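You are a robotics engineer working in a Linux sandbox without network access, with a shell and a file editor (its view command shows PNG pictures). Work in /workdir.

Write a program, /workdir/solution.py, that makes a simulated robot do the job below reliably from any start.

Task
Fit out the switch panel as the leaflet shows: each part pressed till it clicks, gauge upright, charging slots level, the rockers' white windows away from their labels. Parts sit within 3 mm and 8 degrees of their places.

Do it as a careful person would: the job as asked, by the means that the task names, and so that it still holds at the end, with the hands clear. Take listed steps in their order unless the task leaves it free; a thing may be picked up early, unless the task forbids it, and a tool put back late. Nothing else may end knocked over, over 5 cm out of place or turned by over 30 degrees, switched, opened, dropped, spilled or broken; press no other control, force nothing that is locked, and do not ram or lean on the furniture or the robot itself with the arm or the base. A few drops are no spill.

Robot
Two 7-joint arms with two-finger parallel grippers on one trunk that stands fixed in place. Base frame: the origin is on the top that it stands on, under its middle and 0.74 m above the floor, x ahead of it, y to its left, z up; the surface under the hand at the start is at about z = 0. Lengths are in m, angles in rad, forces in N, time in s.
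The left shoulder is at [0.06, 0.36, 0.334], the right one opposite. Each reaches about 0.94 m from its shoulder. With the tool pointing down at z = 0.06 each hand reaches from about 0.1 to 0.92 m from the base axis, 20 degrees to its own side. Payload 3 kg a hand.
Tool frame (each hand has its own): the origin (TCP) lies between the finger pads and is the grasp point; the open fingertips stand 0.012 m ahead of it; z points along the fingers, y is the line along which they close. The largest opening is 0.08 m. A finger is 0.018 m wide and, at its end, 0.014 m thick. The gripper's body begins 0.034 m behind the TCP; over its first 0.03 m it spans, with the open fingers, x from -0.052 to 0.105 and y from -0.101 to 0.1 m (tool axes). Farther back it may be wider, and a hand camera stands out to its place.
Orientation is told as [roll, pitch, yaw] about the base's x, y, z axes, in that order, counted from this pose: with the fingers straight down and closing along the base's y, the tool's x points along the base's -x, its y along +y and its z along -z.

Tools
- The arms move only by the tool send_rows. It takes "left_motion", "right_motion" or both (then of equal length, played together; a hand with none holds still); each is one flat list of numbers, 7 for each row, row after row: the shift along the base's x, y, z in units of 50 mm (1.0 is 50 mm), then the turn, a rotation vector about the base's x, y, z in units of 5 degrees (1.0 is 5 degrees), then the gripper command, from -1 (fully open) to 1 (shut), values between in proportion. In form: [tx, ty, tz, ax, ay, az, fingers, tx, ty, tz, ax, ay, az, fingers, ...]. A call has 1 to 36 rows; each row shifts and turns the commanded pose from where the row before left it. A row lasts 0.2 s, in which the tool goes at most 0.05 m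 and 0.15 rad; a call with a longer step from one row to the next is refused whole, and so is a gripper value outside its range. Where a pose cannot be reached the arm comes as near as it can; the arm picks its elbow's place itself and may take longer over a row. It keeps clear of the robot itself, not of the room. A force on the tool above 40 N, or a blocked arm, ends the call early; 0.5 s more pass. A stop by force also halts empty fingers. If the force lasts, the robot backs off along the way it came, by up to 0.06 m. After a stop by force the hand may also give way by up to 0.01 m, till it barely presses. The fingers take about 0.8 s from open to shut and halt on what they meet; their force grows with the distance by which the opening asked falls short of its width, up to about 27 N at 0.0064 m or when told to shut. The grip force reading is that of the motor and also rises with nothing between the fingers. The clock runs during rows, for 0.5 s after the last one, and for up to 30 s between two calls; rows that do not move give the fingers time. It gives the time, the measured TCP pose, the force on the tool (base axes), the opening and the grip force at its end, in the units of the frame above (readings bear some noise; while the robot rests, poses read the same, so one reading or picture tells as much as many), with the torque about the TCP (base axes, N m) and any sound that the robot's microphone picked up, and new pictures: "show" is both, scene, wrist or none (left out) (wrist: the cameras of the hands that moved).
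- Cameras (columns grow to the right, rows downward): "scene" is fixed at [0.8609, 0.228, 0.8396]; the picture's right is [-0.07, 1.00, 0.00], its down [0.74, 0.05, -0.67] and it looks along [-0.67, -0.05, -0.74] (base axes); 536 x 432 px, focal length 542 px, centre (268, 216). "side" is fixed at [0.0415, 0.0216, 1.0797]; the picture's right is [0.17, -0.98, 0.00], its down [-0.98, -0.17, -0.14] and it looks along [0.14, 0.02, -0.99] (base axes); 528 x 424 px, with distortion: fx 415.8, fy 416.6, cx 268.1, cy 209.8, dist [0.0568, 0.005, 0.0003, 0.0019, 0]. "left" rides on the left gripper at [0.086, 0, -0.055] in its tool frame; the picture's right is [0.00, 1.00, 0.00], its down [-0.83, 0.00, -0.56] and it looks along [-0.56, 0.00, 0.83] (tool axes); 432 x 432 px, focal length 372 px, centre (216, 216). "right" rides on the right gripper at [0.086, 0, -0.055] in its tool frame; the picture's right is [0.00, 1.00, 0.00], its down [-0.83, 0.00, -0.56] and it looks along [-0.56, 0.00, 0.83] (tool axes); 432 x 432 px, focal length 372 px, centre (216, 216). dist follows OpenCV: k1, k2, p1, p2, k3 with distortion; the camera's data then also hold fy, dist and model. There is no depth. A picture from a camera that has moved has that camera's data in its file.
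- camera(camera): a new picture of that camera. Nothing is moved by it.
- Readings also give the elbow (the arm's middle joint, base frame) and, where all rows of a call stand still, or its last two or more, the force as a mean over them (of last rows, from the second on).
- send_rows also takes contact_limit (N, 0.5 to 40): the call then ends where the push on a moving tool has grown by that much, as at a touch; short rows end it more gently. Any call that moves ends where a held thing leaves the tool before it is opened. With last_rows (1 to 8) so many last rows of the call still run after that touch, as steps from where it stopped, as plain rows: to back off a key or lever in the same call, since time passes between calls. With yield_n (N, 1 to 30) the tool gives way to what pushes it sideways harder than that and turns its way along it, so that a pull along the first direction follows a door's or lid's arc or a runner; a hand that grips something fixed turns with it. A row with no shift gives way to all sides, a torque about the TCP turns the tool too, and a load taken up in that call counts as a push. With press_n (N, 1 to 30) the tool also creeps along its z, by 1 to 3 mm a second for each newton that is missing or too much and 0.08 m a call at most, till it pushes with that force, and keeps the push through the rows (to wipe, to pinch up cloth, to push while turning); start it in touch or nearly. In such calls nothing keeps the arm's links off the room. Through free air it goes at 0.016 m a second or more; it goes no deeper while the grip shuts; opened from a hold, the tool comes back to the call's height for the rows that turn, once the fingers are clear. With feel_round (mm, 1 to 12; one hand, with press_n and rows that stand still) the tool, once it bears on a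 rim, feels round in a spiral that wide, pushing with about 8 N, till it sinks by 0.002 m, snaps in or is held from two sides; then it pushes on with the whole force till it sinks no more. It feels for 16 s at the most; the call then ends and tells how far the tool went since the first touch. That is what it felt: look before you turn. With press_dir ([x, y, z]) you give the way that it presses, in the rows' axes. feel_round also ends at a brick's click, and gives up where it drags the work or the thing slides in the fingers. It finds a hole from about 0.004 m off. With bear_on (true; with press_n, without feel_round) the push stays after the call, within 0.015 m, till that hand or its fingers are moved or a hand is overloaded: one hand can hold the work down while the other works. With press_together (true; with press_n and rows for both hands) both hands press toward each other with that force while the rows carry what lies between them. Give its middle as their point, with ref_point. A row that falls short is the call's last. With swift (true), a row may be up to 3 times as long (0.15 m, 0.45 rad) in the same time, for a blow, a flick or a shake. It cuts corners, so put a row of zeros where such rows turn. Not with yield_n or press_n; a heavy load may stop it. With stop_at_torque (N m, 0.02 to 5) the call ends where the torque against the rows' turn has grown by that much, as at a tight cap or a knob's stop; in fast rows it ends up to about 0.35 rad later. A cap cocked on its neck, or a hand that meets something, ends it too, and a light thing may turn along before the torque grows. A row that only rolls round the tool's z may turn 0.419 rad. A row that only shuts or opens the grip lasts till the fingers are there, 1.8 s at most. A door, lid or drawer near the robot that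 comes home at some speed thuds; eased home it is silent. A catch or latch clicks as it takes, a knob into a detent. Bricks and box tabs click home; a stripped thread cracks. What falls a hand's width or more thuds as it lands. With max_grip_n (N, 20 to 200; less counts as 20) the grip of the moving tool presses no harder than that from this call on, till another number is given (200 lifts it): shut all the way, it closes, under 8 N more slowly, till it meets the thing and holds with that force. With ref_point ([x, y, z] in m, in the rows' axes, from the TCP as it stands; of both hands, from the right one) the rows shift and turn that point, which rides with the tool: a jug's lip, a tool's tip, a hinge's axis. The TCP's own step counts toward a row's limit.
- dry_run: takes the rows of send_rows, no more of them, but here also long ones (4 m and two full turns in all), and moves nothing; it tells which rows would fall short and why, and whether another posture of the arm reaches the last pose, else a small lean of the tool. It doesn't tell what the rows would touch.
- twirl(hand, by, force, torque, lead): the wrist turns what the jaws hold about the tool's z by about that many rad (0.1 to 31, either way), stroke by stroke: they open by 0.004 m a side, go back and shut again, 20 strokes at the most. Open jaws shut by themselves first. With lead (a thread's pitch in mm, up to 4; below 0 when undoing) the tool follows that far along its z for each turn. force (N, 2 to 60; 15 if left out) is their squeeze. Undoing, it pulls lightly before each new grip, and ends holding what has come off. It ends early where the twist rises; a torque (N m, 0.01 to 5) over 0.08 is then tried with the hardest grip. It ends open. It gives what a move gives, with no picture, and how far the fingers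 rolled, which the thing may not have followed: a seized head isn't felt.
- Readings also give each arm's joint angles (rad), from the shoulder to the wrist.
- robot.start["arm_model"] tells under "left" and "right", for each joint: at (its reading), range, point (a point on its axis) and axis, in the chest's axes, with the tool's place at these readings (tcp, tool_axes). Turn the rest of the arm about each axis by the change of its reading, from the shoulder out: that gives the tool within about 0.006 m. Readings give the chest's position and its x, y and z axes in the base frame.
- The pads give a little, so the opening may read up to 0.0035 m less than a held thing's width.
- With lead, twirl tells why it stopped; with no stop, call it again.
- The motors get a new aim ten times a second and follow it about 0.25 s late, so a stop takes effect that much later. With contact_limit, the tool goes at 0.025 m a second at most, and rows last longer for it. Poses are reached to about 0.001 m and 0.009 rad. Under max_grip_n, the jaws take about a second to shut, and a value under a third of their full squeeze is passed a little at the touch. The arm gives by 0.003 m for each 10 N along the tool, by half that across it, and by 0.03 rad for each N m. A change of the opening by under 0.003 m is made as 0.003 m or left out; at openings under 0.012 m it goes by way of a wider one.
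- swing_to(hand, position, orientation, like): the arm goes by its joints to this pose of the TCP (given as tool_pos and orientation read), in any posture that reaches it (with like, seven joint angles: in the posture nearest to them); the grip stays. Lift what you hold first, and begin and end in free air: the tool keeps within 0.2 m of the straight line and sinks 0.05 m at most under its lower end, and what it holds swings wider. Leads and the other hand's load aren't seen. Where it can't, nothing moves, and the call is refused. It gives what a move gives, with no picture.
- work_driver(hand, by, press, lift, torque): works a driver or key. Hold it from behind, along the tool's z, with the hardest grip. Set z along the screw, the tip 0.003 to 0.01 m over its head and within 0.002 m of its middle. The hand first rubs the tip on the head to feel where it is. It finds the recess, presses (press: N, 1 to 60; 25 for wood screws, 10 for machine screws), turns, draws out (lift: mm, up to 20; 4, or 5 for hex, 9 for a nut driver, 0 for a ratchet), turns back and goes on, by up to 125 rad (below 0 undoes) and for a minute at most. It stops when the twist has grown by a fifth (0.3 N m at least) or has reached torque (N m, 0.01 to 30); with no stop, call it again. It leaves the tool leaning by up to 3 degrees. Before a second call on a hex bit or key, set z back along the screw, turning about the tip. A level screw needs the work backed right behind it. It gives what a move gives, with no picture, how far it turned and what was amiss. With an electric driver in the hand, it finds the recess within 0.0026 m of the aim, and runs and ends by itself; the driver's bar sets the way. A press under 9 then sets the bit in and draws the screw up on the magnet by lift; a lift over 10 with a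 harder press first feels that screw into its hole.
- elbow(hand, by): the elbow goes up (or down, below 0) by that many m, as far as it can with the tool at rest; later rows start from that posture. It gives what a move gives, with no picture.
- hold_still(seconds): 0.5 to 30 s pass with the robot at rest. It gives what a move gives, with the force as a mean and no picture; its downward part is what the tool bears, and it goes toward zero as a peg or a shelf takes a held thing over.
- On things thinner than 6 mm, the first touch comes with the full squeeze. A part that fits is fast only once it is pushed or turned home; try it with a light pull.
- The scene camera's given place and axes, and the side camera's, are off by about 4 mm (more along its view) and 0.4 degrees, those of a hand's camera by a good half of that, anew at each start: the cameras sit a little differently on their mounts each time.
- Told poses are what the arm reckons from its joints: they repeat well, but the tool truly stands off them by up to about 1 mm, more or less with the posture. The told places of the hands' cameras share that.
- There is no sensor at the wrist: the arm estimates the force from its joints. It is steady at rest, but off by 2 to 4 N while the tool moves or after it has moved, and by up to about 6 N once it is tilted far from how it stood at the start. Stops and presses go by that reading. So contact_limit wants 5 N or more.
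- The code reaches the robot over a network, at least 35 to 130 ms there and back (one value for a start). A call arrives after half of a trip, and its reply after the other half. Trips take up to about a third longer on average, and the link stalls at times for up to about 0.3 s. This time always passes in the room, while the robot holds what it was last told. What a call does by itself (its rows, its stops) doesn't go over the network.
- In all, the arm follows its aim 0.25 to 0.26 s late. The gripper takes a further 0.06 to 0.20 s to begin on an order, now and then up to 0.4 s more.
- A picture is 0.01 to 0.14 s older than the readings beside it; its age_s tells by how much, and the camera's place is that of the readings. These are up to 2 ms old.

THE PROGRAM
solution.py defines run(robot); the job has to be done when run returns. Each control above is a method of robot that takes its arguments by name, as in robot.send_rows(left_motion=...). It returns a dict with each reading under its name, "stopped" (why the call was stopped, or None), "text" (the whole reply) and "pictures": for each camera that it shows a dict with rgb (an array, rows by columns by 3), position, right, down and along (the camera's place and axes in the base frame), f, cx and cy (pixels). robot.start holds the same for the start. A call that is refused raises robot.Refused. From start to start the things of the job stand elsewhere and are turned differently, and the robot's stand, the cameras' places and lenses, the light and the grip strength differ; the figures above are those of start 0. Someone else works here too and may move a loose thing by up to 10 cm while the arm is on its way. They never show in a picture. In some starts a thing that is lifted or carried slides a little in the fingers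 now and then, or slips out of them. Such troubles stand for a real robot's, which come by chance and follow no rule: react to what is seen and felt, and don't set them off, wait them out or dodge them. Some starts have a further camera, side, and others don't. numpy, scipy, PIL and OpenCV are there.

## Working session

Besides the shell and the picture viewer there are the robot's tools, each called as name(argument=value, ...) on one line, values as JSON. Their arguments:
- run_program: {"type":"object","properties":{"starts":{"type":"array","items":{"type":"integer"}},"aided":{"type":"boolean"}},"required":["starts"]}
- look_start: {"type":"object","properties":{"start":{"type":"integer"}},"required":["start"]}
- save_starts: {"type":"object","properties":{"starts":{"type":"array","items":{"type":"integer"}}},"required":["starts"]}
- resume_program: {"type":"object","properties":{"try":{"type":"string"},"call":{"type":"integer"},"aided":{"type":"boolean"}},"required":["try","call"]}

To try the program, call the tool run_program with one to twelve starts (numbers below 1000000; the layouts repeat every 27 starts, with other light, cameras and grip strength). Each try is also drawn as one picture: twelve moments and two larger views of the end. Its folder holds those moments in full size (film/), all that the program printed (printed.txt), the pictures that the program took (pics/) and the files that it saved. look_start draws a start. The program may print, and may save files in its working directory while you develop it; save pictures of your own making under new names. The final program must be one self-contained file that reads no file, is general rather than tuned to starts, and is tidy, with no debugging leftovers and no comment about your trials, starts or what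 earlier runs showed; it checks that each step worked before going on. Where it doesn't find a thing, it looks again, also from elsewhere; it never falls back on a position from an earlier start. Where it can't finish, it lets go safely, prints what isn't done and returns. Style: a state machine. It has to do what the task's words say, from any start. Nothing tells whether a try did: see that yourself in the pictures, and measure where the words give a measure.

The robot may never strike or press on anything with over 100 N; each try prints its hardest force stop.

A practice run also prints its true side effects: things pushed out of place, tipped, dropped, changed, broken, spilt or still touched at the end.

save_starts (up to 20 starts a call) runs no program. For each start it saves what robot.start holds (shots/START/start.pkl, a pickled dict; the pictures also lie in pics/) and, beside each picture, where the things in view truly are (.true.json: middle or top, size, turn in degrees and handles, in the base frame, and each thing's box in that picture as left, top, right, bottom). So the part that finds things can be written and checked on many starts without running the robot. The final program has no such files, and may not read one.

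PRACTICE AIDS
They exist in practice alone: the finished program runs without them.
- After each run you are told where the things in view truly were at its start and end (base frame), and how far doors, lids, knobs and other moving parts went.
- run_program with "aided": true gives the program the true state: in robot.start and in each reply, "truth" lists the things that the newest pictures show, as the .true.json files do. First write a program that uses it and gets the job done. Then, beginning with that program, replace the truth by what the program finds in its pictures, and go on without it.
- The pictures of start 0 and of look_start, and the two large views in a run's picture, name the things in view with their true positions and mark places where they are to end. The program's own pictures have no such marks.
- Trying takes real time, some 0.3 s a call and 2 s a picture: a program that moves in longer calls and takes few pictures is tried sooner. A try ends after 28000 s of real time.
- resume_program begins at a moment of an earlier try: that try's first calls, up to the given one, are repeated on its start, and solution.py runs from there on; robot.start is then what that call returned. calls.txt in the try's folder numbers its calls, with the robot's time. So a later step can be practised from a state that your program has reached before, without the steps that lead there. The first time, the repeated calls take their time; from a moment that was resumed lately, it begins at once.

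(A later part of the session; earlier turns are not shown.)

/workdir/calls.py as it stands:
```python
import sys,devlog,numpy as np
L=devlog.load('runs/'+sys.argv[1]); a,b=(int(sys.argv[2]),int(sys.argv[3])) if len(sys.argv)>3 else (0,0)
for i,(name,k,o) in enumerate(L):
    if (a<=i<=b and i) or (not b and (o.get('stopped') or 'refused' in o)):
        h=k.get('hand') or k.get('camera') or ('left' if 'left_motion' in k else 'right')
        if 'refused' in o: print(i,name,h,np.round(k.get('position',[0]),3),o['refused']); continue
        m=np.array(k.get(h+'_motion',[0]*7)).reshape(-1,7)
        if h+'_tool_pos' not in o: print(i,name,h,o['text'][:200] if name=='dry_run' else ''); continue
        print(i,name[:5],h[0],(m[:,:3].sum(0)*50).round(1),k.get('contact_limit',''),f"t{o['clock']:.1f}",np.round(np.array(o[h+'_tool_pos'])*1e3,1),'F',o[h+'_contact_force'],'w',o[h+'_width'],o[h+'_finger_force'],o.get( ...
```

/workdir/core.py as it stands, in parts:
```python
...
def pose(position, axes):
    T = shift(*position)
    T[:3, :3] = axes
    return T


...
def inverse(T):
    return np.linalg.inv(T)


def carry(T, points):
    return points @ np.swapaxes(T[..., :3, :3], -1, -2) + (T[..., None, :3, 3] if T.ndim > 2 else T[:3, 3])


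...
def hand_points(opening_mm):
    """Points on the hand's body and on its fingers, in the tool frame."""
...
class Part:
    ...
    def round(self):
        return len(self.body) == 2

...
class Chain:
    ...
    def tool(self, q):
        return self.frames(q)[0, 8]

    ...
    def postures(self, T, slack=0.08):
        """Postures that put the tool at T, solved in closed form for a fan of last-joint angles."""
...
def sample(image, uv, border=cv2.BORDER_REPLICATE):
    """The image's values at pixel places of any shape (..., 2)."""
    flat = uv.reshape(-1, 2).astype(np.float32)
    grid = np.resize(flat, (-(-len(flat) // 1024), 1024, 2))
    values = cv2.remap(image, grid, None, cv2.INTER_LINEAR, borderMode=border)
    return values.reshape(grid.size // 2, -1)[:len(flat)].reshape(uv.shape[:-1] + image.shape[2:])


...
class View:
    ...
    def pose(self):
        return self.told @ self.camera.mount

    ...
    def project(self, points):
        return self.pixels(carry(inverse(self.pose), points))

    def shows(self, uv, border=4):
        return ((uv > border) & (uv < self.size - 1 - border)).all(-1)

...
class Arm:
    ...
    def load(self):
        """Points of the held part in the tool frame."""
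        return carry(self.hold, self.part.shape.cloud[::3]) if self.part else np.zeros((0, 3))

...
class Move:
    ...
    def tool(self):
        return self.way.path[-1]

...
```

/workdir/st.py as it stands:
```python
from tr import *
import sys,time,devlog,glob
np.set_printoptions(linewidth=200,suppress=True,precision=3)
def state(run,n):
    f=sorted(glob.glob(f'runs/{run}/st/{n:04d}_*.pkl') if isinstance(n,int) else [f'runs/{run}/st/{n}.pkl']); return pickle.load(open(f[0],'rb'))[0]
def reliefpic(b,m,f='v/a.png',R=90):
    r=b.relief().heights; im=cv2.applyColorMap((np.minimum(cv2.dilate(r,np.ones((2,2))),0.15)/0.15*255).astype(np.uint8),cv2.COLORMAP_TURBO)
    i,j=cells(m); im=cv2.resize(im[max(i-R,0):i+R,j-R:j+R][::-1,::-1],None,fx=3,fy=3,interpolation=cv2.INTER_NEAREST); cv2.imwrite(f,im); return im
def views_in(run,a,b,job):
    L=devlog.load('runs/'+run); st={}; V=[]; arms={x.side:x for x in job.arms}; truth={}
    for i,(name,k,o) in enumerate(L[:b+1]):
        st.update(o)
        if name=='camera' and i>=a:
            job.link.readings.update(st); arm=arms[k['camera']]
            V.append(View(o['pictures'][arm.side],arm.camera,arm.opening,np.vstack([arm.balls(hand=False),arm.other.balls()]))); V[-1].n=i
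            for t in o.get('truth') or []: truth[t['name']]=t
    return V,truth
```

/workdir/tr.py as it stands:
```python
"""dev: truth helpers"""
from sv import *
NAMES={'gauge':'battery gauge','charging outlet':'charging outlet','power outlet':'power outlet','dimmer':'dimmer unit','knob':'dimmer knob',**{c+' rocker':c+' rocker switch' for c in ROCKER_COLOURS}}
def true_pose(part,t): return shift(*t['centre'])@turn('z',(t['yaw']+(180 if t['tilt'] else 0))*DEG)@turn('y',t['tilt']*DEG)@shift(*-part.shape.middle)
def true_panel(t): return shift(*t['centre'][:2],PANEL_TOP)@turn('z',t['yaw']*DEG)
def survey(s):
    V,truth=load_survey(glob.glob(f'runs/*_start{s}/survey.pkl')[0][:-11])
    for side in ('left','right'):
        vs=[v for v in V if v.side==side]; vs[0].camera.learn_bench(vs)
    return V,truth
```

```bash
cd /workdir; export OPENBLAS_NUM_THREADS=1; grep -n -A70 "^5[23][0-9] .*choose" runs/022_start53/trace.txt | cut -c1-190 | head -70; python calls.py 022_start53 542 545 | cut -c1-700
```

```text
225:536 t=804/860 choose [red rocker]
226-536 t=804/861 approach [red rocker] left body 15.2
227-541 t=812/866 inspect [red rocker]
228-      fit red ro m 0.88 moved [-0.8 -0.7 -0.7] [-0.  0.  0.] truth-err [-2.   0.4 -0.4] tilt 84/84 yaw -151/29.0
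229-542 t=812/867 pick [red rocker] left body 12.7
230-   !! the left arm did not arrive: stopped in row 1 (left hand): the force on the tool changed by as much as was asked; the commanded pose now lies on the row's line, as far along as the
231-545 t=815/870 recover [red rocker]
232-546 t=817/870 choose [red rocker]
233-546 t=817/872 approach [red rocker] left body 16.7
234-549 t=820/873 inspect [red rocker]
235-      fit red ro m 0.88 moved [ 0.1  0.1 -0.1] [-0.   0.   0.1] truth-err [-1.9  0.5 -0.5] tilt 84/84 yaw -151/29.0
236-550 t=820/875 pick [red rocker] left body 16.7
237-   !! the left arm did not arrive: stopped in row 1 (left hand): the force on the tool changed by as much as was asked; the commanded pose now lies on the row's line, as far along as the
238-553 t=824/877 recover [red rocker]
239-554 t=826/878 choose [red rocker]
240-554 t=826/879 approach [red rocker] left body 20.7
241-557 t=829/881 inspect [red rocker]
242-      fit red ro m 0.88 moved [ 0.2 -0.1 -0.1] [-0.1  0.1  0. ] truth-err [-1.7  0.4 -0.6] tilt 84/84 yaw -151/29.0
243-558 t=829/882 pick [red rocker] left body 23.2
244-   !! the left arm did not arrive: stopped in row 2 (left hand): the force on the tool changed by as much as was asked; the commanded pose now lies on the row's line, as far along as the
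245-561 t=834/885 recover [red rocker]
246-562 t=835/886 choose [red rocker]
247-562 t=835/887 approach [red rocker] left body 27.2
248-565 t=839/889 inspect [red rocker]
249-      fit red ro m 0.88 moved [-0.5 -0.3  0.1] [-0.  0. -0.] truth-err [-2.2  0.1 -0.5] tilt 84/84 yaw -151/29.0
250-566 t=839/890 pick [red rocker] left body 24.7
251-   !! the left arm did not arrive: stopped in row 2 (left hand): the force on the tool changed by as much as was asked; the commanded pose now lies on the row's line, as far along as the
252-569 t=844/893 recover [red rocker]
253-570 t=845/894 choose [red rocker]
254-570 t=845/895 approach [red rocker] left body 28.7
255-573 t=849/897 inspect [red rocker]
256-      fit red ro m 0.89 moved [0.1 0.3 0.1] [-0.   0.1 -0. ] truth-err [-2.1  0.4 -0.5] tilt 84/84 yaw -151/29.0
257-574 t=849/898 pick [red rocker] left body 28.7
258-   !! the left arm did not arrive: stopped in row 2 (left hand): the force on the tool changed by as much as was asked; the commanded pose now lies on the row's line, as far along as the
259-577 t=854/901 recover [red rocker]
260-578 t=856/902 choose [red rocker]
261-578 t=856/903 approach [red rocker] left body 32.7
262-581 t=859/905 inspect [red rocker]
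263-      fit red ro m 0.88 moved [-0.1 -0.  -0.1] [-0.  0.  0.] truth-err [-2.2  0.4 -0.6] tilt 84/84 yaw -151/29.0
264-582 t=859/906 pick [red rocker] left body 32.7
265-587 t=867/912 decide [red rocker]
266-587 t=867/913 hold_out [red rocker] right head 4.4
267-598 t=883/929 hand_over [red rocker]
268-      fit red ro m 0.88 moved [ 0.3  0.1 -2.3] [0.7 1.1 0.5] truth-err [-1.4  0.9  0.2] tilt 54/53 yaw -91/90.0
269-   !! the red rocker has to be handed over another way
270-600 t=883/930 recover [red rocker]
271-602 t=887/934 decide [red rocker]
542 camera left 
543 send_ l [0. 0. 0.]  t813.3 [447.4 -84.7  79.9] F [-0.4, -0.3, -0.3] w 0.0538 0.0  
544 send_ l [ -0.8  -0.7 -18.7]  t814.3 [446.6 -85.3  61.7] F [-1.7, 0.2, 3.5] w 0.0538 0.0  
545 send_ l [  0.   0. -42.] 10 t815.4 [446.9 -85.7  58.2] F [-0.3, 0.3, 0.7] w 0.0538 0.1  stopped in row 1 (left hand): the force on the tool changed by as much
```

```bash
cd /workdir; export OPENBLAS_NUM_THREADS=1; python calls.py 022_start53 550 587 | grep send_ | cut -c1-150; python - <<'E'
from st import *
job=state('022_start53','0542_pick'); m=job.move
print(m.tool, m.way.postures[-1], m.way.path[0][:3,3],m.way.cost)
L=devlog.load('runs/022_start53')
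for i in 544,545,552,553,560,561,584,585,586:
    o=L[i][2]; print(i,o.get('left_orientation'),o.get('left_joint angles'),o.get('left_elbow'),o.get('left_moment'))
print(L[545][2]['text'][:600])
V,t=views_in('022_start53',542,542,job); 
a=reliefpic(job.bench,m.tool[:3,3],R=72)
cv2.imwrite('v/a.png',np.hstack([V[0].rgb[:,:,::-1].astype(np.uint8),a]))
for n,x in t.items(): print(n,x['centre'],x.get('size'))
E
```

```text
551 send_ l [0. 0. 0.]  t821.7 [446.1 -85.7  80.2] F [-1.4, -0.4, 0.7] w 0.0538 0.0  
552 send_ l [  0.1   0.1 -18.1]  t822.7 [445.5 -85.5  62.1] F [-0.6, 0.6, 1.3] w 0.0538 0.1  
553 send_ l [  0.   0. -42.] 10 t824.2 [446.2 -85.6  50.3] F [0.5, 0.2, -0.6] w 0.0538 0.1  stopped in row 1 (left hand): the force on the tool change
554 send_ l [ 0.4  0.1 99.8]  t825.8 [446.6 -84.9 149.6] F [-0.6, 0.1, -1.3] w 0.0538 0.0  
555 send_ l [0. 0. 0.]  t827.6 [446.7 -85.  149.4] F [-0.6, 0.1, -1.0] w 0.0538 0.1  
557 send_ l [  0.    0.  -70.6]  t829.0 [446.7 -85.6  79.9] F [-1.2, 2.3, -0.1] w 0.0538 0.0  
559 send_ l [0. 0. 0.]  t830.7 [446.8 -85.2  79.3] F [-1.3, 2.1, -0.4] w 0.0538 0.1  
560 send_ l [  0.2  -0.1 -18.1]  t831.8 [446.9 -85.2  61.8] F [-0.7, 0.3, 1.5] w 0.0538 0.1  
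561 send_ l [  0.   0. -42.] 10 t833.8 [446.6 -85.5  34. ] F [-0.6, -0.6, 0.5] w 0.0538 0.0  stopped in row 2 (left hand): the force on the tool chang
562 send_ l [  0.2  -0.  116.2]  t835.4 [447.  -85.8 151.4] F [-1.2, -0.8, -1.2] w 0.0538 0.1  
563 send_ l [0. 0. 0.]  t837.2 [447.1 -85.9 151. ] F [-1.0, -0.9, -1.4] w 0.0538 0.0  
565 send_ l [  0.    0.  -70.8]  t838.6 [447.2 -85.2  80.6] F [0.2, 0.8, 0.9] w 0.0538 0.2  
567 send_ l [0. 0. 0.]  t840.3 [446.9 -85.   80.3] F [0.3, 0.9, 0.8] w 0.0538 0.1  
568 send_ l [ -0.5  -0.3 -17.9]  t841.2 [446.6 -85.7  62.5] F [0.2, 0.9, 1.0] w 0.0538 0.1  
569 send_ l [  0.   0. -42.] 10 t843.5 [446.1 -85.8  29.4] F [-0.1, 0.0, 0.1] w 0.0538 0.0  stopped in row 2 (left hand): the force on the tool change
570 send_ l [  0.2  -0.  120.8]  t845.3 [446.8 -85.7 149.6] F [-0.2, 0.1, -1.5] w 0.0538 0.1  
571 send_ l [0. 0. 0.]  t847.1 [446.6 -85.2 150. ] F [0.5, -0.9, -1.1] w 0.0538 0.0  
573 send_ l [  0.    0.  -70.7]  t848.6 [447.3 -85.5  79.3] F [-0.3, 0.4, 1.1] w 0.0538 0.1  
575 send_ l [0. 0. 0.]  t850.2 [447.1 -85.6  79.5] F [-0.1, 0.7, 0.8] w 0.0538 0.1  
576 send_ l [  0.1   0.3 -18. ]  t851.2 [447.1 -85.5  61.7] F [1.1, -0.4, 0.9] w 0.0538 0.0  
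577 send_ l [  0.   0. -42.] 10 t853.7 [446.6 -85.6  24.3] F [0.1, 0.5, -0.5] w 0.0538 0.1  stopped in row 2 (left hand): the force on the tool change
578 send_ l [-2.00e-01  1.00e-01  1.26e+02]  t855.5 [446.1 -85.1 150.2] F [1.3, 0.4, -0.4] w 0.0538 0.1  
579 send_ l [0. 0. 0.]  t857.2 [446.3 -85.2 150.4] F [1.2, 0.2, -0.1] w 0.0538 0.1  
581 send_ l [  0.    0.  -70.8]  t858.7 [447.1 -85.4  80. ] F [-0.2, 0.3, 0.7] w 0.0538 0.1  
583 send_ l [0. 0. 0.]  t860.4 [446.7 -85.1  79.8] F [0.2, -0.1, 0.3] w 0.0538 0.1  
584 send_ l [ -0.1   0.  -18.2]  t861.3 [446.8 -85.   61.3] F [-1.6, -0.1, 0.9] w 0.0538 0.1  
585 send_ l [  0.   0. -42.] 10 t863.6 [446.6 -85.4  19.6] F [-0.6, 1.2, 2.0] w 0.0538 0.1  
586 send_ l [0. 0. 0.]  t865.5 [446.9 -85.4  19.7] F [-0.9, 0.0, 3.5] w 0.0363 43.8  
587 send_ l [  0.   0. 131.]  t867.2 [445.8 -85.2 150.3] F [0.2, 0.2, -1.7] w 0.0363 44.3  
[[ 0.815  0.483 -0.321  0.447]
 [ 0.449 -0.876 -0.177 -0.086]
 [-0.367  0.    -0.93   0.02 ]
 [ 0.     0.     0.     1.   ]] [ 0.604  0.706  0.193  1.929  0.38   0.669 -2.196] [ 0.447 -0.086  0.15 ] 0.04220565245756329
544 [0.002, -0.369, -2.644] [0.59, 0.611, 0.204, 1.96, 0.358, 0.724, -2.164] [0.2558, 0.2081, 0.547] [-0.28, -0.39, 0.1]
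545 [0.002, -0.37, -2.642] [0.588, 0.62, 0.208, 1.958, 0.358, 0.719, -2.164] [0.2579, 0.2079, 0.5441] [-0.15, -0.19, 0.1]
552 [-0.005, -0.382, -2.63] [0.581, 0.613, 0.213, 1.958, 0.365, 0.735, -2.159] [0.2571, 0.209, 0.5462] [-0.11, -0.17, 0.28]
553 [0.0, -0.379, -2.635] [0.578, 0.639, 0.216, 1.953, 0.363, 0.71, -2.168] [0.2622, 0.2071, 0.5402] [-0.06, 0.02, 0.19]
560 [0.0, -0.38, -2.635] [0.572, 0.614, 0.22, 1.958, 0.358, 0.73, -2.161] [0.2592, 0.2111, 0.546] [-0.12, -0.14, 0.22]
561 [0.002, -0.379, -2.635] [0.571, 0.677, 0.225, 1.943, 0.354, 0.682, -2.171] [0.2691, 0.2038, 0.5299] [-0.15, -0.12, 0.08]
584 [-0.002, -0.382, -2.643] [0.534, 0.621, 0.26, 1.958, 0.321, 0.728, -2.143] [0.263, 0.2151, 0.5449] [-0.01, -0.31, 0.22]
585 [0.004, -0.379, -2.646] [0.534, 0.717, 0.262, 1.93, 0.311, 0.658, -2.161] [0.279, 0.205, 0.5199] [-0.38, -0.22, 0.08]
586 [-0.003, -0.382, -2.639] [0.536, 0.719, 0.26, 1.925, 0.311, 0.667, -2.154] [0.2799, 0.2051, 0.5199] [-0.27, -0.2, 0.23]
clock: 815.4
left_tool_pos: [0.4469, -0.0857, 0.0582]
left_orientation: [0.002, -0.37, -2.642]
left_contact_force: [-0.3, 0.3, 0.7]
left_moment: [-0.15, -0.19, 0.1]
left_width: 0.0538
left_finger_force: 0.1
left_joint angles: [0.588, 0.62, 0.208, 1.958, 0.358, 0.719, -2.164]
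left_elbow: [0.2579, 0.2079, 0.5441]
right_tool_pos: [0.2135, -0.7543, 0.5032]
right_orientation: [-0.031, -0.028, -0.403]
right_contact_force: [-1.0, 1.0, 1.6]
right_moment: [-0.13, -0.05, -0.14]
right_width: 0.0407
right_finger_force: 0.0
right_joint angles: [-1.15, -0.449, -0.037, 2.098, -0.019, 1.45, -0.778]
right_elbo
switch panel [0.177, -0.639, 0.026] [0.26, 0.15, 0.051]
battery gauge [0.094, -0.597, 0.043] [0.056, 0.056, 0.039]
charging outlet [0.165, -0.602, 0.042] [0.036, 0.036, 0.041]
power outlet [0.219, -0.606, 0.042] [0.033, 0.033, 0.041]
dimmer unit [0.275, -0.61, 0.051] [0.034, 0.034, 0.044]
dimmer knob [0.275, -0.61, 0.07] [0.026, 0.026, 0.02]
yellow rocker switch [0.401, -0.353, 0.012] [0.026, 0.044, 0.041]
blue rocker switch [0.134, -0.225, 0.012] [0.026, 0.044, 0.041]
green rocker switch [0.323, -0.182, 0.012] [0.026, 0.044, 0.041]
red rocker switch [0.434, -0.094, 0.012] [0.026, 0.044, 0.041]
red hose tail [0.381, 0.04, 0.031] [0.021, 0.021, 0.05]
strainer bowl [0.3, -0.045, 0.028] [0.048, 0.048, 0.055]
yellow hose tail [0.327, 0.04, 0.031] [0.021, 0.021, 0.05]
hose tail holder [0.3, 0.04, 0.01] [0.05, 0.22, 0.02]
blue hose tail [0.273, 0.04, 0.031] [0.021, 0.021, 0.05]
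strainer screen [0.22, -0.045, 0.026] [0.028, 0.028, 0.052]
```

View /workdir/v/a.png

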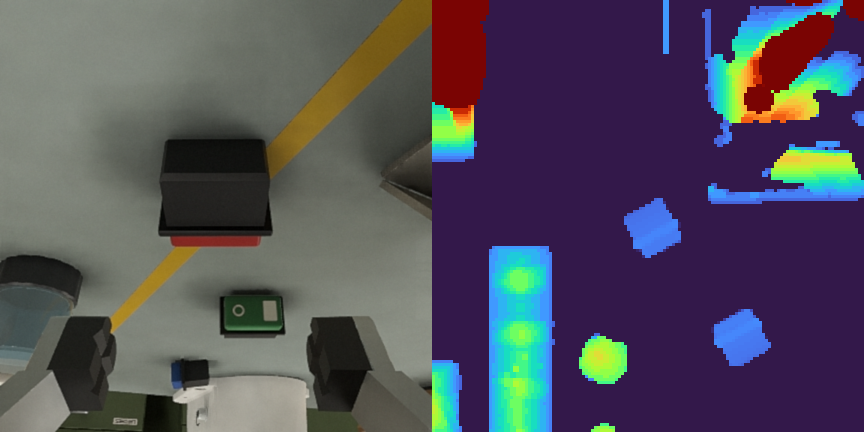

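View /workdir/runs/022_start53/film.png

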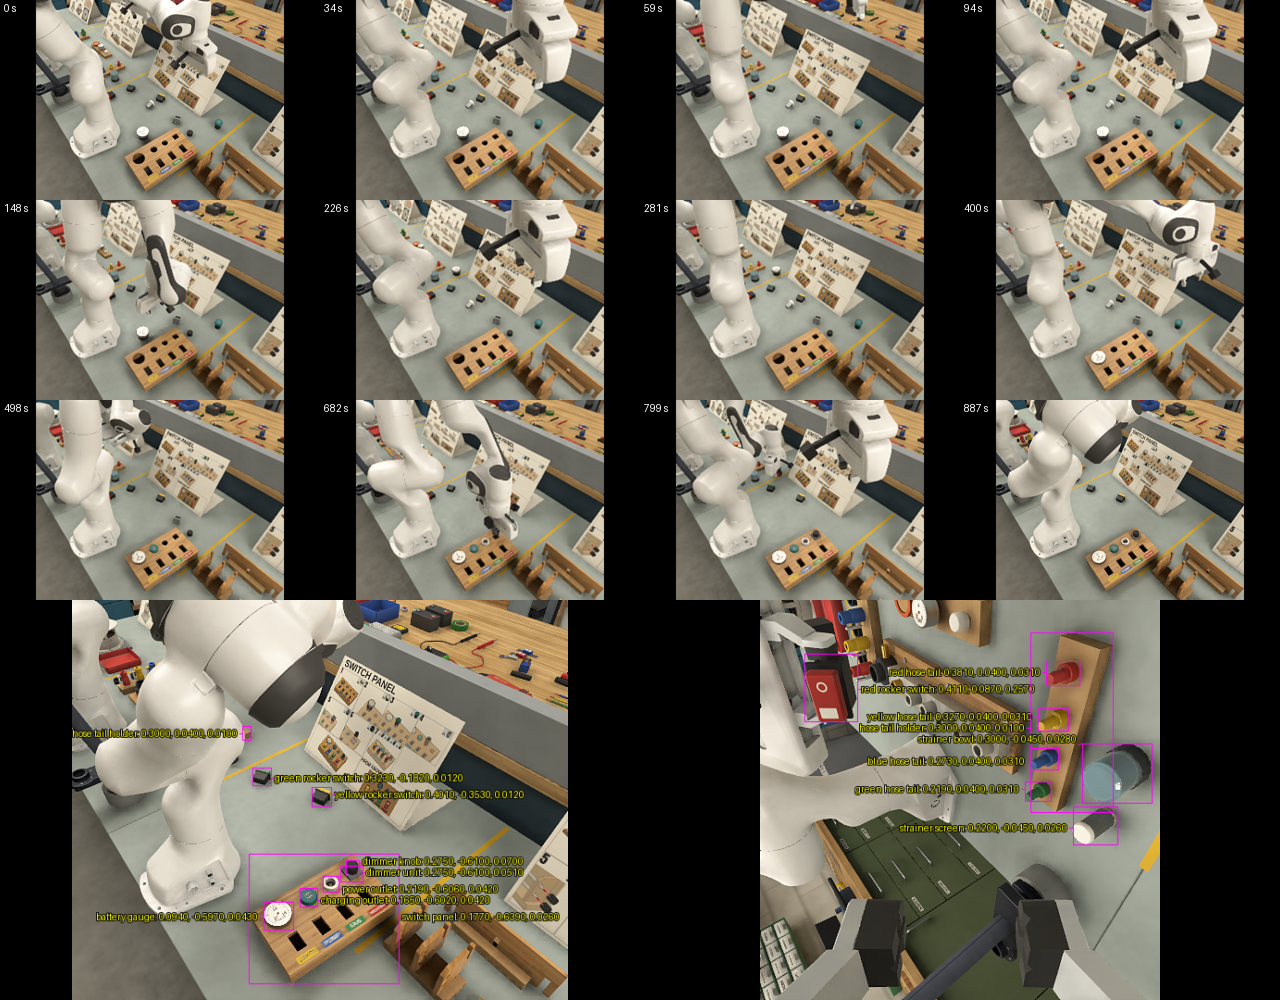

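```bash
cd /workdir; export OPENBLAS_NUM_THREADS=1; ls runs/022_start53/film; tail -5 runs/022_start53/printed.txt | cut -c1-300; python - <<'E'
from st import *
job=state('022_start53','0542_pick'); m=job.move
V,t=views_in('022_start53',541,582,job); print([v.n for v in V])
ims=[v.rgb[:,:,::-1].astype(np.uint8) for v in (V[0],V[2],V[-1])]
V0,_=views_in('022_start53',0,100,job)
P=np.array([0.5,-0.19,0.05]); out=[]
body=carry(m.tool,hand_points(54)[0][::3])
for v in V0:
    c=carry(inverse(v.pose),P)
    if c[2]>0 and abs(c[:2]/c[2]).max()<0.45:
        im=v.rgb[:,:,::-1].astype(np.uint8).copy()
        uv=v.project(body); uv=uv[0] if isinstance(uv,tuple) else uv
        for u in uv: cv2.circle(im,tuple(np.round(u).astype(int).tolist()),0,(0,0,255),-1)
        out.append(im)
print(len(out))
out=(out+[out[0]*0]*3)[:3]
cv2.imwrite('v/a.png',np.vstack([np.hstack(ims),np.hstack(out)]))
E
```

```text
00_0s.png
01_34s.png
02_59s.png
03_94s.png
04_148s.png
05_226s.png
06_281s.png
07_400s.png
08_498s.png
09_682s.png
10_799s.png
11_887s.png
Setback: the left arm did not arrive: stopped in row 1 (left hand): the force on the tool changed by as much as was asked; the commanded pose now lies on the row's line, as far along as the tool got.
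Setback: the left arm did not arrive: stopped in row 2 (left hand): the force on the tool changed by as much as was asked; the commanded pose now lies on the row's line, as far along as the tool got.
Setback: the left arm did not arrive: stopped in row 2 (left hand): the force on the tool changed by as much as was asked; the commanded pose now lies on the row's line, as far along as the tool got.
Setback: the left arm did not arrive: stopped in row 2 (left hand): the force on the tool changed by as much as was asked; the commanded pose now lies on the row's line, as far along as the tool got.
Setback: the red rocker has to be handed over another way.
[542, 550, 558, 566, 574, 582]
6
```

View /workdir/v/a.png

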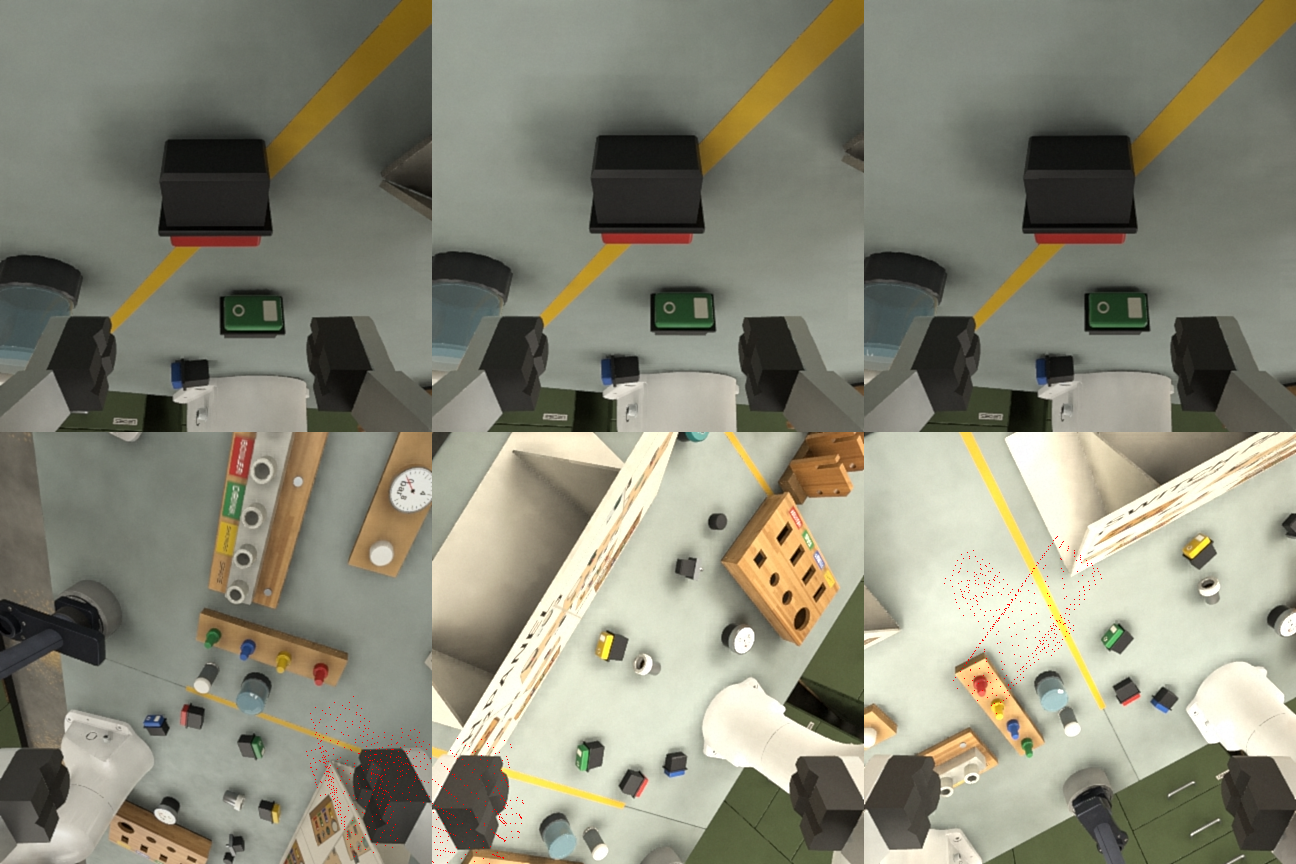

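```bash
cd /workdir; cat src/d_view.py; sed -n 1,125p src/g_find.py
```

```text
# ==================================================================================== pictures

def sample(image, uv, border=cv2.BORDER_REPLICATE):
    """The image's values at pixel places of any shape (..., 2)."""
    flat = uv.reshape(-1, 2).astype(np.float32)
    grid = np.resize(flat, (-(-len(flat) // 1024), 1024, 2))
    values = cv2.remap(image, grid, None, cv2.INTER_LINEAR, borderMode=border)
    return values.reshape(grid.size // 2, -1)[:len(flat)].reshape(uv.shape[:-1] + image.shape[2:])


def ramp(values, zero, one):
    return np.clip((values - zero) / (one - zero), 0, 1)


def tints(rgb):
    """Log red over green, log blue over green and log brightness."""
    logs = np.log(cv2.GaussianBlur(np.float32(rgb), (0, 0), 1.0) + 2)
    return np.dstack([logs[..., 0] - logs[..., 1], logs[..., 2] - logs[..., 1], logs.mean(2)])


class Camera:
    """What is learned about one hand's camera: how it truly sits and how it renders the bench."""

    def __init__(self):
        self.mount = np.eye(4)
        self.bench_tint = None

    def learn_bench(self, views):
        """The bench has the commonest tint in pictures taken from high up."""
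        values = np.vstack([tints(view.rgb)[::3, ::3].reshape(-1, 3) for view in views])
        counts, *bins = np.histogram2d(values[:, 0], values[:, 1], 200, [[-0.5, 0.5]] * 2)
        peak = np.unravel_index(ndimage.gaussian_filter(counts, 1.5).argmax(), counts.shape)
        near = np.hypot(values[:, 0] - bins[0][peak[0]], values[:, 1] - bins[1][peak[1]]) < 0.025
        self.bench_tint = np.median(values[near], 0)


class View:
    """A picture from a hand's camera, and the robot's body as it stood then."""

    def __init__(self, picture, camera, opening, robot_balls=np.zeros((0, 4))):
        self.camera, self.opening, self.robot_balls = camera, opening, robot_balls
        self.focal = np.array([picture["f"], picture.get("fy", picture["f"])])
        self.centre = np.array([picture["cx"], picture["cy"]]) - 0.5
        self.rgb = np.ascontiguousarray(picture["rgb"])
        if picture.get("dist") is not None:
            K = np.array([[self.focal[0], 0, self.centre[0]], [0, self.focal[1], self.centre[1]], [0, 0, 1]])
            self.rgb = cv2.undistort(self.rgb, K, np.array(picture["dist"], float))
        axes = np.column_stack([picture["right"], picture["down"], picture["along"]])
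        self.told = pose(picture["position"], Rotation.from_matrix(axes).as_matrix())
        self.tool = self.told @ inverse(CAMERA_MOUNT)
        self.size = np.array(self.rgb.shape[1::-1])
        self.smooth = cv2.GaussianBlur(np.float32(self.rgb), (0, 0), 0.7)

    @property
    def pose(self):
        return self.told @ self.camera.mount

    def pixels(self, points):
        """Pixel places of points given in the camera's frame."""
        return points[..., :2] / np.maximum(points[..., 2:], 1e-3) * self.focal + self.centre

    def project(self, points):
        return self.pixels(carry(inverse(self.pose), points))

    def shows(self, uv, border=4):
        return ((uv > border) & (uv < self.size - 1 - border)).all(-1)

    def silhouette(self, clouds):
        """A mask of the convex outlines of clouds given in the base frame."""
        mask = np.zeros(self.size[::-1], np.uint8)
        for cloud in clouds:
            cv2.fillConvexPoly(mask, cv2.convexHull(self.project(cloud).clip(-3000, 3000).round().astype(np.int32)), 1)
        return mask

    def unblocked(self):
        """1 where the robot does not hide the bench."""
        fingers = [carry(self.tool, np.array(list(itertools.product(*zip(low - MM, high + MM))))) for low, high in hand_boxes(self.opening)[4:]]
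        blocked = self.silhouette(fingers) > 0
        rays = unit(np.dstack([(np.indices(self.size).T - self.centre) / self.focal, np.ones(self.size[::-1])]))[::2, ::2]
        centres = carry(inverse(self.pose), self.robot_balls[:, :3])
        distances = np.linalg.norm(centres, axis=1)
        cosines = np.sqrt(np.maximum(1 - (self.robot_balls[:, 3] / distances) ** 2, 0))
        behind = (np.float32(rays) @ np.float32(unit(centres).T) > cosines).any(2)
        return 1 - (blocked | (cv2.resize(behind.astype(np.uint8), self.size.tolist()) > 0)).astype(np.float32)

    def blocks(self, points):
        """Which points, given in the camera's frame, the robot may hide."""
        return sample(self.unblocked, self.pixels(points)) < 0.9

    def screen(self, things=()):
        """A test for which points, given in the camera's frame, lie behind the fingers or behind things (solids, pose)."""
        things = [(hand_solids(round(self.opening / MM))[4:], self.tool), *things]
        placed = [(solid, inverse(T) @ self.pose) for solids, T in things for solid in solids]
        return lambda points: np.any([solid.hides(carry(C, points), C[:3, 3]) for solid, C in placed], 0)

    def tints(self):
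        """Each pixel's tint relative to the bench in this picture's light."""
        values = tints(self.rgb) - self.camera.bench_tint
        bench = (np.hypot(values[..., 0], values[..., 1]) < 0.025) & (abs(values[..., 2]) < 0.7)
        values[..., 2] -= np.median(np.r_[values[bench, 2], np.zeros(3000)])
        return values

    def paints(self):
        """For each of the PAINTS, how well each pixel agrees with it, from 0 to 100."""
        red, blue, light = np.moveaxis(self.tints(), 2, 0)
        strength, hue = np.hypot(red - 0.04, blue), np.arctan2(blue, red - 0.04)
        coloured = ramp(strength, 0.08, 0.2)
        other = 1 - ramp(np.hypot(red, blue), 0.04, 0.02) * ramp(light, -0.9, -0.6) * ramp(light, 0.35, 0.2)
        shares = [other * ramp(light, -0.3, -0.7), other * (1 - coloured) * ramp(light, -1.1, -0.7), other * (1 - coloured) * ramp(light, -0.2, 0.2)]
        shares += [coloured * ramp(abs(wrap(hue - angle * DEG)), 22 * DEG, 10 * DEG) for angle in HUES.values()]
        return (100 * np.array(shares)).astype(np.uint8)

    def paint(self, name):
        return self.paints[PAINTS.index(name)] / np.float32(100)

    def grain(self):
        """The direction of the edges near each pixel, as a complex number of twice their angle."""
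        slope = (cv2.Sobel(self.smooth, -1, 1, 0) + 1j * cv2.Sobel(self.smooth, -1, 0, 1)) / 8
        return ndimage.gaussian_filter(-(slope ** 2).sum(2) / ((abs(slope) ** 2).sum(2) + 80), 1.2)

    def bare_bench(self):
        """255 where the picture surely shows nothing but the bench."""
        red, blue, light = np.moveaxis(self.tints(), 2, 0)
        light = cv2.morphologyEx(light, cv2.MORPH_CLOSE, np.ones((5, 5)))
        even = np.hypot(cv2.Sobel(light, -1, 1, 0), cv2.Sobel(light, -1, 0, 1)) < 0.3
        bench = (np.hypot(red, blue) < 0.03) & (light > -0.9) & (light < 0.45)
        bench = cv2.morphologyEx(bench.astype(np.uint8), cv2.MORPH_CLOSE, np.ones((3, 3))) * even * self.unblocked.astype(np.uint8)
        _, labels, stats, _ = cv2.connectedComponentsWithStats(cv2.erode(bench, np.ones((3, 3)), borderValue=0), connectivity=4)
        return np.uint8(255) * ((stats[:, cv2.CC_STAT_AREA] > 400)[labels] & (labels > 0))

    def on_map(self, image, height):
        """An image of this view laid out on the map's cells at a height."""
        K = np.array([[self.focal[0], 0, self.centre[0]], [0, self.focal[1], self.centre[1]], [0, 0, 1]])
        cell_to_point = np.array([[0, CELL, MAP_CORNER[0] + CELL / 2], [CELL, 0, MAP_CORNER[1] + CELL / 2], [0, 0, height], [0, 0, 1]])
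        H = K @ inverse(self.pose)[:3] @ cell_to_point
        laid = cv2.warpPerspective(image, H, MAP_SHAPE[::-1], flags=cv2.INTER_LINEAR | cv2.WARP_INVERSE_MAP)
        laid[H[2, 0] * np.arange(MAP_SHAPE[1]) + H[2, 1] * np.arange(MAP_SHAPE[0])[:, None] + H[2, 2] < 0] = 0
        return laid

    def edge_points(self, shape, C, hidden):
        """A shape's visible edge points, their pixels and their normals; C is its pose in the camera."""
        points, directions = shape.outline(inverse(C)[:3, 3])
        uv = self.pixels(carry(C, points))
        along = self.pixels(carry(C, points + MM * directions)) - uv
        normals = unit(along)[:, ::-1] * [1, -1]
        lengths = np.linalg.norm(along, axis=1)
        keep = self.shows(uv) & (lengths > 0.3 * np.median(lengths))
        keep &= ~hidden(carry(C, points))
        return points[keep], uv[keep], normals[keep]

    def nearest_edges(self, uv, normals, reach):
        """How far along its normal the picture's edge lies from each pixel place, and how strong it is."""
        steps = np.arange(-reach - 1, reach + 1.01, 0.5)
        across = normals[:, ::-1] * [1, -1]
        places = uv[:, None, None] + steps[:, None, None] * normals[:, None, None] + np.array([-1, 0, 1])[:, None] * across[:, None, None]
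        profile = sample(self.smooth, places).mean(2)
        slope = np.linalg.norm(profile[:, 2:] - profile[:, :-2], axis=2)
        before, middle, after = slope[:, :-2], slope[:, 1:-1], slope[:, 2:]
        peaks = np.where((middle >= before) & (middle > after), middle, 0)
        best = (np.sqrt(peaks) * np.exp(-0.5 * (steps[2:-2] / reach) ** 2)).argmax(1)
        before, middle, after, strength = (values[np.arange(len(uv)), best] for values in (before, middle, after, peaks))
        between_steps = np.clip(0.5 * (before - after) / np.minimum(before - 2 * middle + after, -1e-6), -0.5, 0.5)
        return steps[2:-2][best] + 0.5 * between_steps, strength


@dataclass
class Sighting:
    """A shape in a view. `place` turns the unknowns of a fit into the shape's pose in the camera's frame."""
    view: View
    shape: Shape
    place: object
    hidden: object = lambda points: np.zeros(len(points), bool)


def refine(sightings, sigmas, reaches=(4, 3, 2, 2, 1.5), start=None):
    """Fit the unknowns (expected: 0, give or take sigmas) so that the shapes' edges lie on the pictures' edges.

    Gives the unknowns and, for each sighting, the share of its edge points that found their edge.
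    """
    sigmas = np.asarray(sigmas, float)
    x = np.zeros(len(sigmas)) if start is None else np.array(start, float)
    shares = np.zeros(len(sightings))
    for reach in reaches:
        rows, misses, weights, owners = [], [], [], []
        for index, s in enumerate(sightings):
            C = s.place(x)
            points, uv, normals = s.view.edge_points(s.shape, C, s.hidden)
            if len(points) < 8:
                continue
            miss, strength = s.view.nearest_edges(uv, normals, reach)
            moved = np.array([s.place(x + 1e-5 * change) for change in np.eye(len(x))])
            rows.append(((s.view.pixels(carry(moved, points)) - uv) * normals).sum(2).T / 1e-5)
            misses.append(miss)
            weights.append(strength ** 2 / (strength ** 2 + 8.0 ** 2) * min(1, 120 / len(points)))
            owners.append(np.full(len(points), index))
            shares[index] = np.mean((abs(miss) < 1) & (strength > 3))
        if not rows:
            break
        J, miss, weight = np.vstack(rows), np.concatenate(misses), np.concatenate(weights)
        step = np.zeros(len(x))
        for _ in range(5):
            w = weight / (1 + ((miss - J @ step) / (0.3 * reach)) ** 2) ** 2 / 0.6 ** 2
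            step = np.linalg.solve(J.T @ (J * w[:, None]) + np.diag(sigmas ** -2), J.T @ (w * miss) - x / sigmas ** 2)
        x += step
    return x, shares


# ================================================================================ finding things

def mean_on_map(views, image_of, height):
    """The mean over the views of an image's values at the map's cells."""
    total = sum(view.on_map(image_of(view) * view.unblocked, height) for view in views)
    return total / np.maximum(sum(view.on_map(view.unblocked, height) for view in views), 1)


def carve(views):
    """Upper bounds for the heights on the bench: a line of sight to bare bench passes through free air."""
    roof = np.full(MAP_SHAPE, UNSEEN, np.float32)
    for height in np.r_[np.arange(0.26, 0.12, -0.014), np.arange(0.12, 0.005, -0.006)]:
        roof[np.max([view.on_map(view.bare_bench, height) for view in views], 0) > 127] = height
    tape = widen(mean_on_map(views, lambda view: view.paint("yellow"), 0), 2) > 0.5
    roof[roof < np.where(tape, 28 * MM, 13 * MM)] = 0
    return roof


def slid(T, about, x):
    """T slid on the bench by x[0] and x[1] and turned by x[2] about the upright line through a point."""
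    return shift(*about) @ shift(x[0], x[1]) @ turn("z", x[2]) @ shift(*-about) @ T


def spot_panel(views, headings):
    """A rough pose of the panel, by matching its pattern of wood and holes."""
    wood = mean_on_map(views, lambda view: view.paint("wood"), PANEL_TOP)
    dark = mean_on_map(views, lambda view: view.paint("black"), PANEL_TOP)
    points, paints, _ = PANEL.face(np.array([0, 0, 10.0]))
    holes, top = paints == PAINTS.index("black"), paints == PAINTS.index("wood")
    weights = holes / holes.sum() - top / top.sum(), top / top.sum()
    best = []
    for angle in headings:
        places = tuple(np.round(carry(turn("z", angle), points)[:, :2] / CELL).astype(int).T + 52)
        score = 0
        for image, weight in zip((dark, wood), weights):
            kernel = np.zeros((105, 105), np.float32)
            np.add.at(kernel, places, weight)
            score = score + cv2.filter2D(image, -1, kernel, borderType=cv2.BORDER_CONSTANT)
        best.append((score.max(), angle, np.unravel_index(score.argmax(), MAP_SHAPE)))
    _, angle, cell = max(best)
    return shift(*cell_points(PANEL_TOP)[cell]) @ turn("z", angle)


def calibrate(panel, views, covers, cameras):
    """Fit the panel's pose, and how the given cameras sit on their hands, to views of the panel and the fingertips."""
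    def eye(view, x):
        return view.told @ nudge(x[3 + 6 * cameras.index(view.camera):]) if view.camera in cameras else view.pose

    def hidden(view, points):
        return view.blocks(points) | view.screen([(part.shape.solids, panel @ part.seat) for part in covers])(points)

    panels = [Sighting(view, PANEL, lambda x, view=view: inverse(eye(view, x)) @ slid(panel, panel[:3, 3], x), functools.partial(hidden, view))
              for view in views if view.shows(view.project(carry(panel, PANEL.corners))).mean() > 0.4]
    fingers = [Sighting(view, Fingertips(), lambda x, view=view: inverse(eye(view, x)) @ view.tool) for view in views[::3] if view.camera in cameras]
    sigmas = [5 * MM, 5 * MM, 0.05] + [2 * MM, 2 * MM, 3 * MM, 4e-3, 4e-3, 4e-3] * len(cameras)
    x, shares = refine(panels + fingers, sigmas, (12, 9, 7, 5, 4, 3, 2, 2, 1.5))
    for index, camera in enumerate(cameras):
        camera.mount = nudge(x[3 + 6 * index:])
    return slid(panel, panel[:3, 3], x), np.median(shares[:len(panels)]) if panels else 0


def read_labels(panel, views):
    """The rockers' colours in the order of the panel's columns."""
    patch = np.array(list(itertools.product(range(-20, 21, 2), range(-6, 7, 2), [0])))
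    agreement = np.zeros((4, 4))
    for (row, x), view in itertools.product(enumerate(ROCKER_COLUMNS), views):
        uv = view.project(carry(panel, (patch + (x, LABEL_ROW, 0)) * MM))
        agreement[row] += [(sample(view.paint(colour), uv) * view.shows(uv)).mean() for colour in ROCKER_COLOURS]
    return [ROCKER_COLOURS[index] for index in linear_sum_assignment(-agreement)[1]]


def stand_out(image, size, surroundings):
    return cv2.GaussianBlur(image, (0, 0), size) - cv2.GaussianBlur(image, (0, 0), surroundings)


def patches(paint, views, known, level):
    """How much patches of a paint stand out a little above a level, the known clouds aside."""
    images = {view: view.paint(paint) * (1 - widen(view.silhouette(known), 2)) for view in views}
    return np.max([stand_out(mean_on_map(views, images.get, level + height), 2, 9) for height in np.array([10, 20, 30, 40]) * MM], 0)


def likely_places(score, allowed, handicap, level):
    """The allowed places at which a score peaks, the likeliest first."""
    peaks = (score == widen(score, 5)) & (score > 0.04) & allowed
    return cell_points(level)[peaks][np.argsort((handicap - score)[peaks])]


def views_of(place, views, panel, count):
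    """The nearest views that show a place with nothing in the way."""
    probes = place + MM * np.array([[0, 0, 15], [20, 0, 15], [-20, 0, 15], [0, 20, 15], [0, -20, 15]])
    found = [view for view in views if view.shows(view.project(probes), 8).all()
             and not view.blocks(carry(inverse(view.pose), probes)).any()
             and not PANEL.solids[0].hides(carry(inverse(panel), probes), carry(inverse(panel), view.pose[:3, 3]))[0]]
    return sorted(found, key=lambda view: np.sum((view.pose[:3, 3] - place) ** 2 * [3, 3, 1]))[:count]


def likeness(shape, T, view, offsets=np.zeros((1, 3))):
    """For a shape at T, shifted by each offset: how well its paints agree with a view, and how well its edges."""
    C = inverse(view.pose) @ T
    (points, paints, areas), (edges, directions) = shape.aspect(inverse(C)[:3, 3])
    middle, strides = carry(T, shape.middle), np.array([1, view.size[0]])
    moves = (view.project(middle + offsets) - view.project(middle)).round().astype(int) @ strides
    face, outline, ahead = (view.pixels(carry(C, places)) for places in (points, edges, edges + MM * directions))
    agreements = view.paints.take(moves[:, None] + face.round().astype(int) @ strides + paints * view.size.prod(), mode="clip")
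    grain = view.grain.take(moves[:, None] + outline.round().astype(int) @ strides, mode="clip")
    weights, shown = areas * (paints >= 0) * view.shows(face) + 1e-12, view.shows(outline)
    return ((agreements * weights).sum(1) / weights.sum() / 100,
            (grain * shown * (unit(ahead - outline) @ [1, -1j]) ** 2).real.sum(1) / max(shown.sum(), 20))


def has_its_colour(part, T, views):
    """Whether the views show a coloured part's colour where it should be, as far as they can tell."""
    agreement = area = 12 * MM ** 2
    for view in views if part.paint in HUES else ():
        points, paints, areas = part.shape.face((inverse(T) @ view.pose)[:3, 3])
        uv = view.project(carry(T, points))
        areas = areas * (paints == PAINTS.index(part.paint)) * view.shows(uv) * ~view.blocks(carry(inverse(view.pose) @ T, points))
        agreement, area = agreement + areas @ sample(view.paint(part.paint), uv), area + areas.sum()
    return agreement > 0.3 * area


def guesses(part, place, views):
    """For each way of resting, the pose near a place that looks the most like the views."""
    offsets = MM * np.array(list(itertools.product(range(-21, 22, 3), range(-21, 22, 3), [0])))
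    for rest in part.rests:
```

```bash
cd /workdir; export OPENBLAS_NUM_THREADS=1; grep -n "survey" runs/022_start53/trace.txt; cat > t62.py <<'E'
from st import *
import re
job=state('022_start53','0542_pick')
tr=[l.split() for l in open('runs/022_start53/trace.txt') if l[0].isdigit()]
k=[i for i,l in enumerate(tr) if l[2]=='survey' and int(l[0])<542][-1]; a,b=int(tr[k][0]),int(tr[k+1][0]); print(a,b)
V,t=views_in('022_start53',a,b,job); print(len(V))
P=np.array([[0.52,-0.2,0.06],[0.52,-0.19,0.03],[0.52,-0.25,0.06],[0.5,-0.2,0.04]]); out=[]
for v in V:
    uv=v.project(P); s=sample(v.bare_bench,uv)*v.shows(uv,0)
    if s.max()>127:
        im=v.rgb[:,:,::-1].astype(np.uint8).copy()
        cs,_=cv2.findContours(v.bare_bench,cv2.RETR_LIST,cv2.CHAIN_APPROX_NONE); cv2.drawContours(im,cs,-1,(255,0,255),1)
        for u in uv: cv2.circle(im,tuple(np.round(u).astype(int).tolist()),3,(0,0,255),1)
        out.append(im); print(v.n,s,v.pose[:3,3])
out=(out+[out[0]*0]*3)[:3]
cv2.imwrite('v/a.png',np.hstack(out))
E
python t62.py
```

```text
2:2 t=3/2 survey [gauge]
28:108 t=199/239 survey [gauge]
108 192
30
171 [  0   0 255 255] [ 0.466 -0.162  0.516]
173 [  0 255   0 255] [0.328 0.003 0.464]
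181 [  0 255   0   0] [ 0.338 -0.353  0.485]
```

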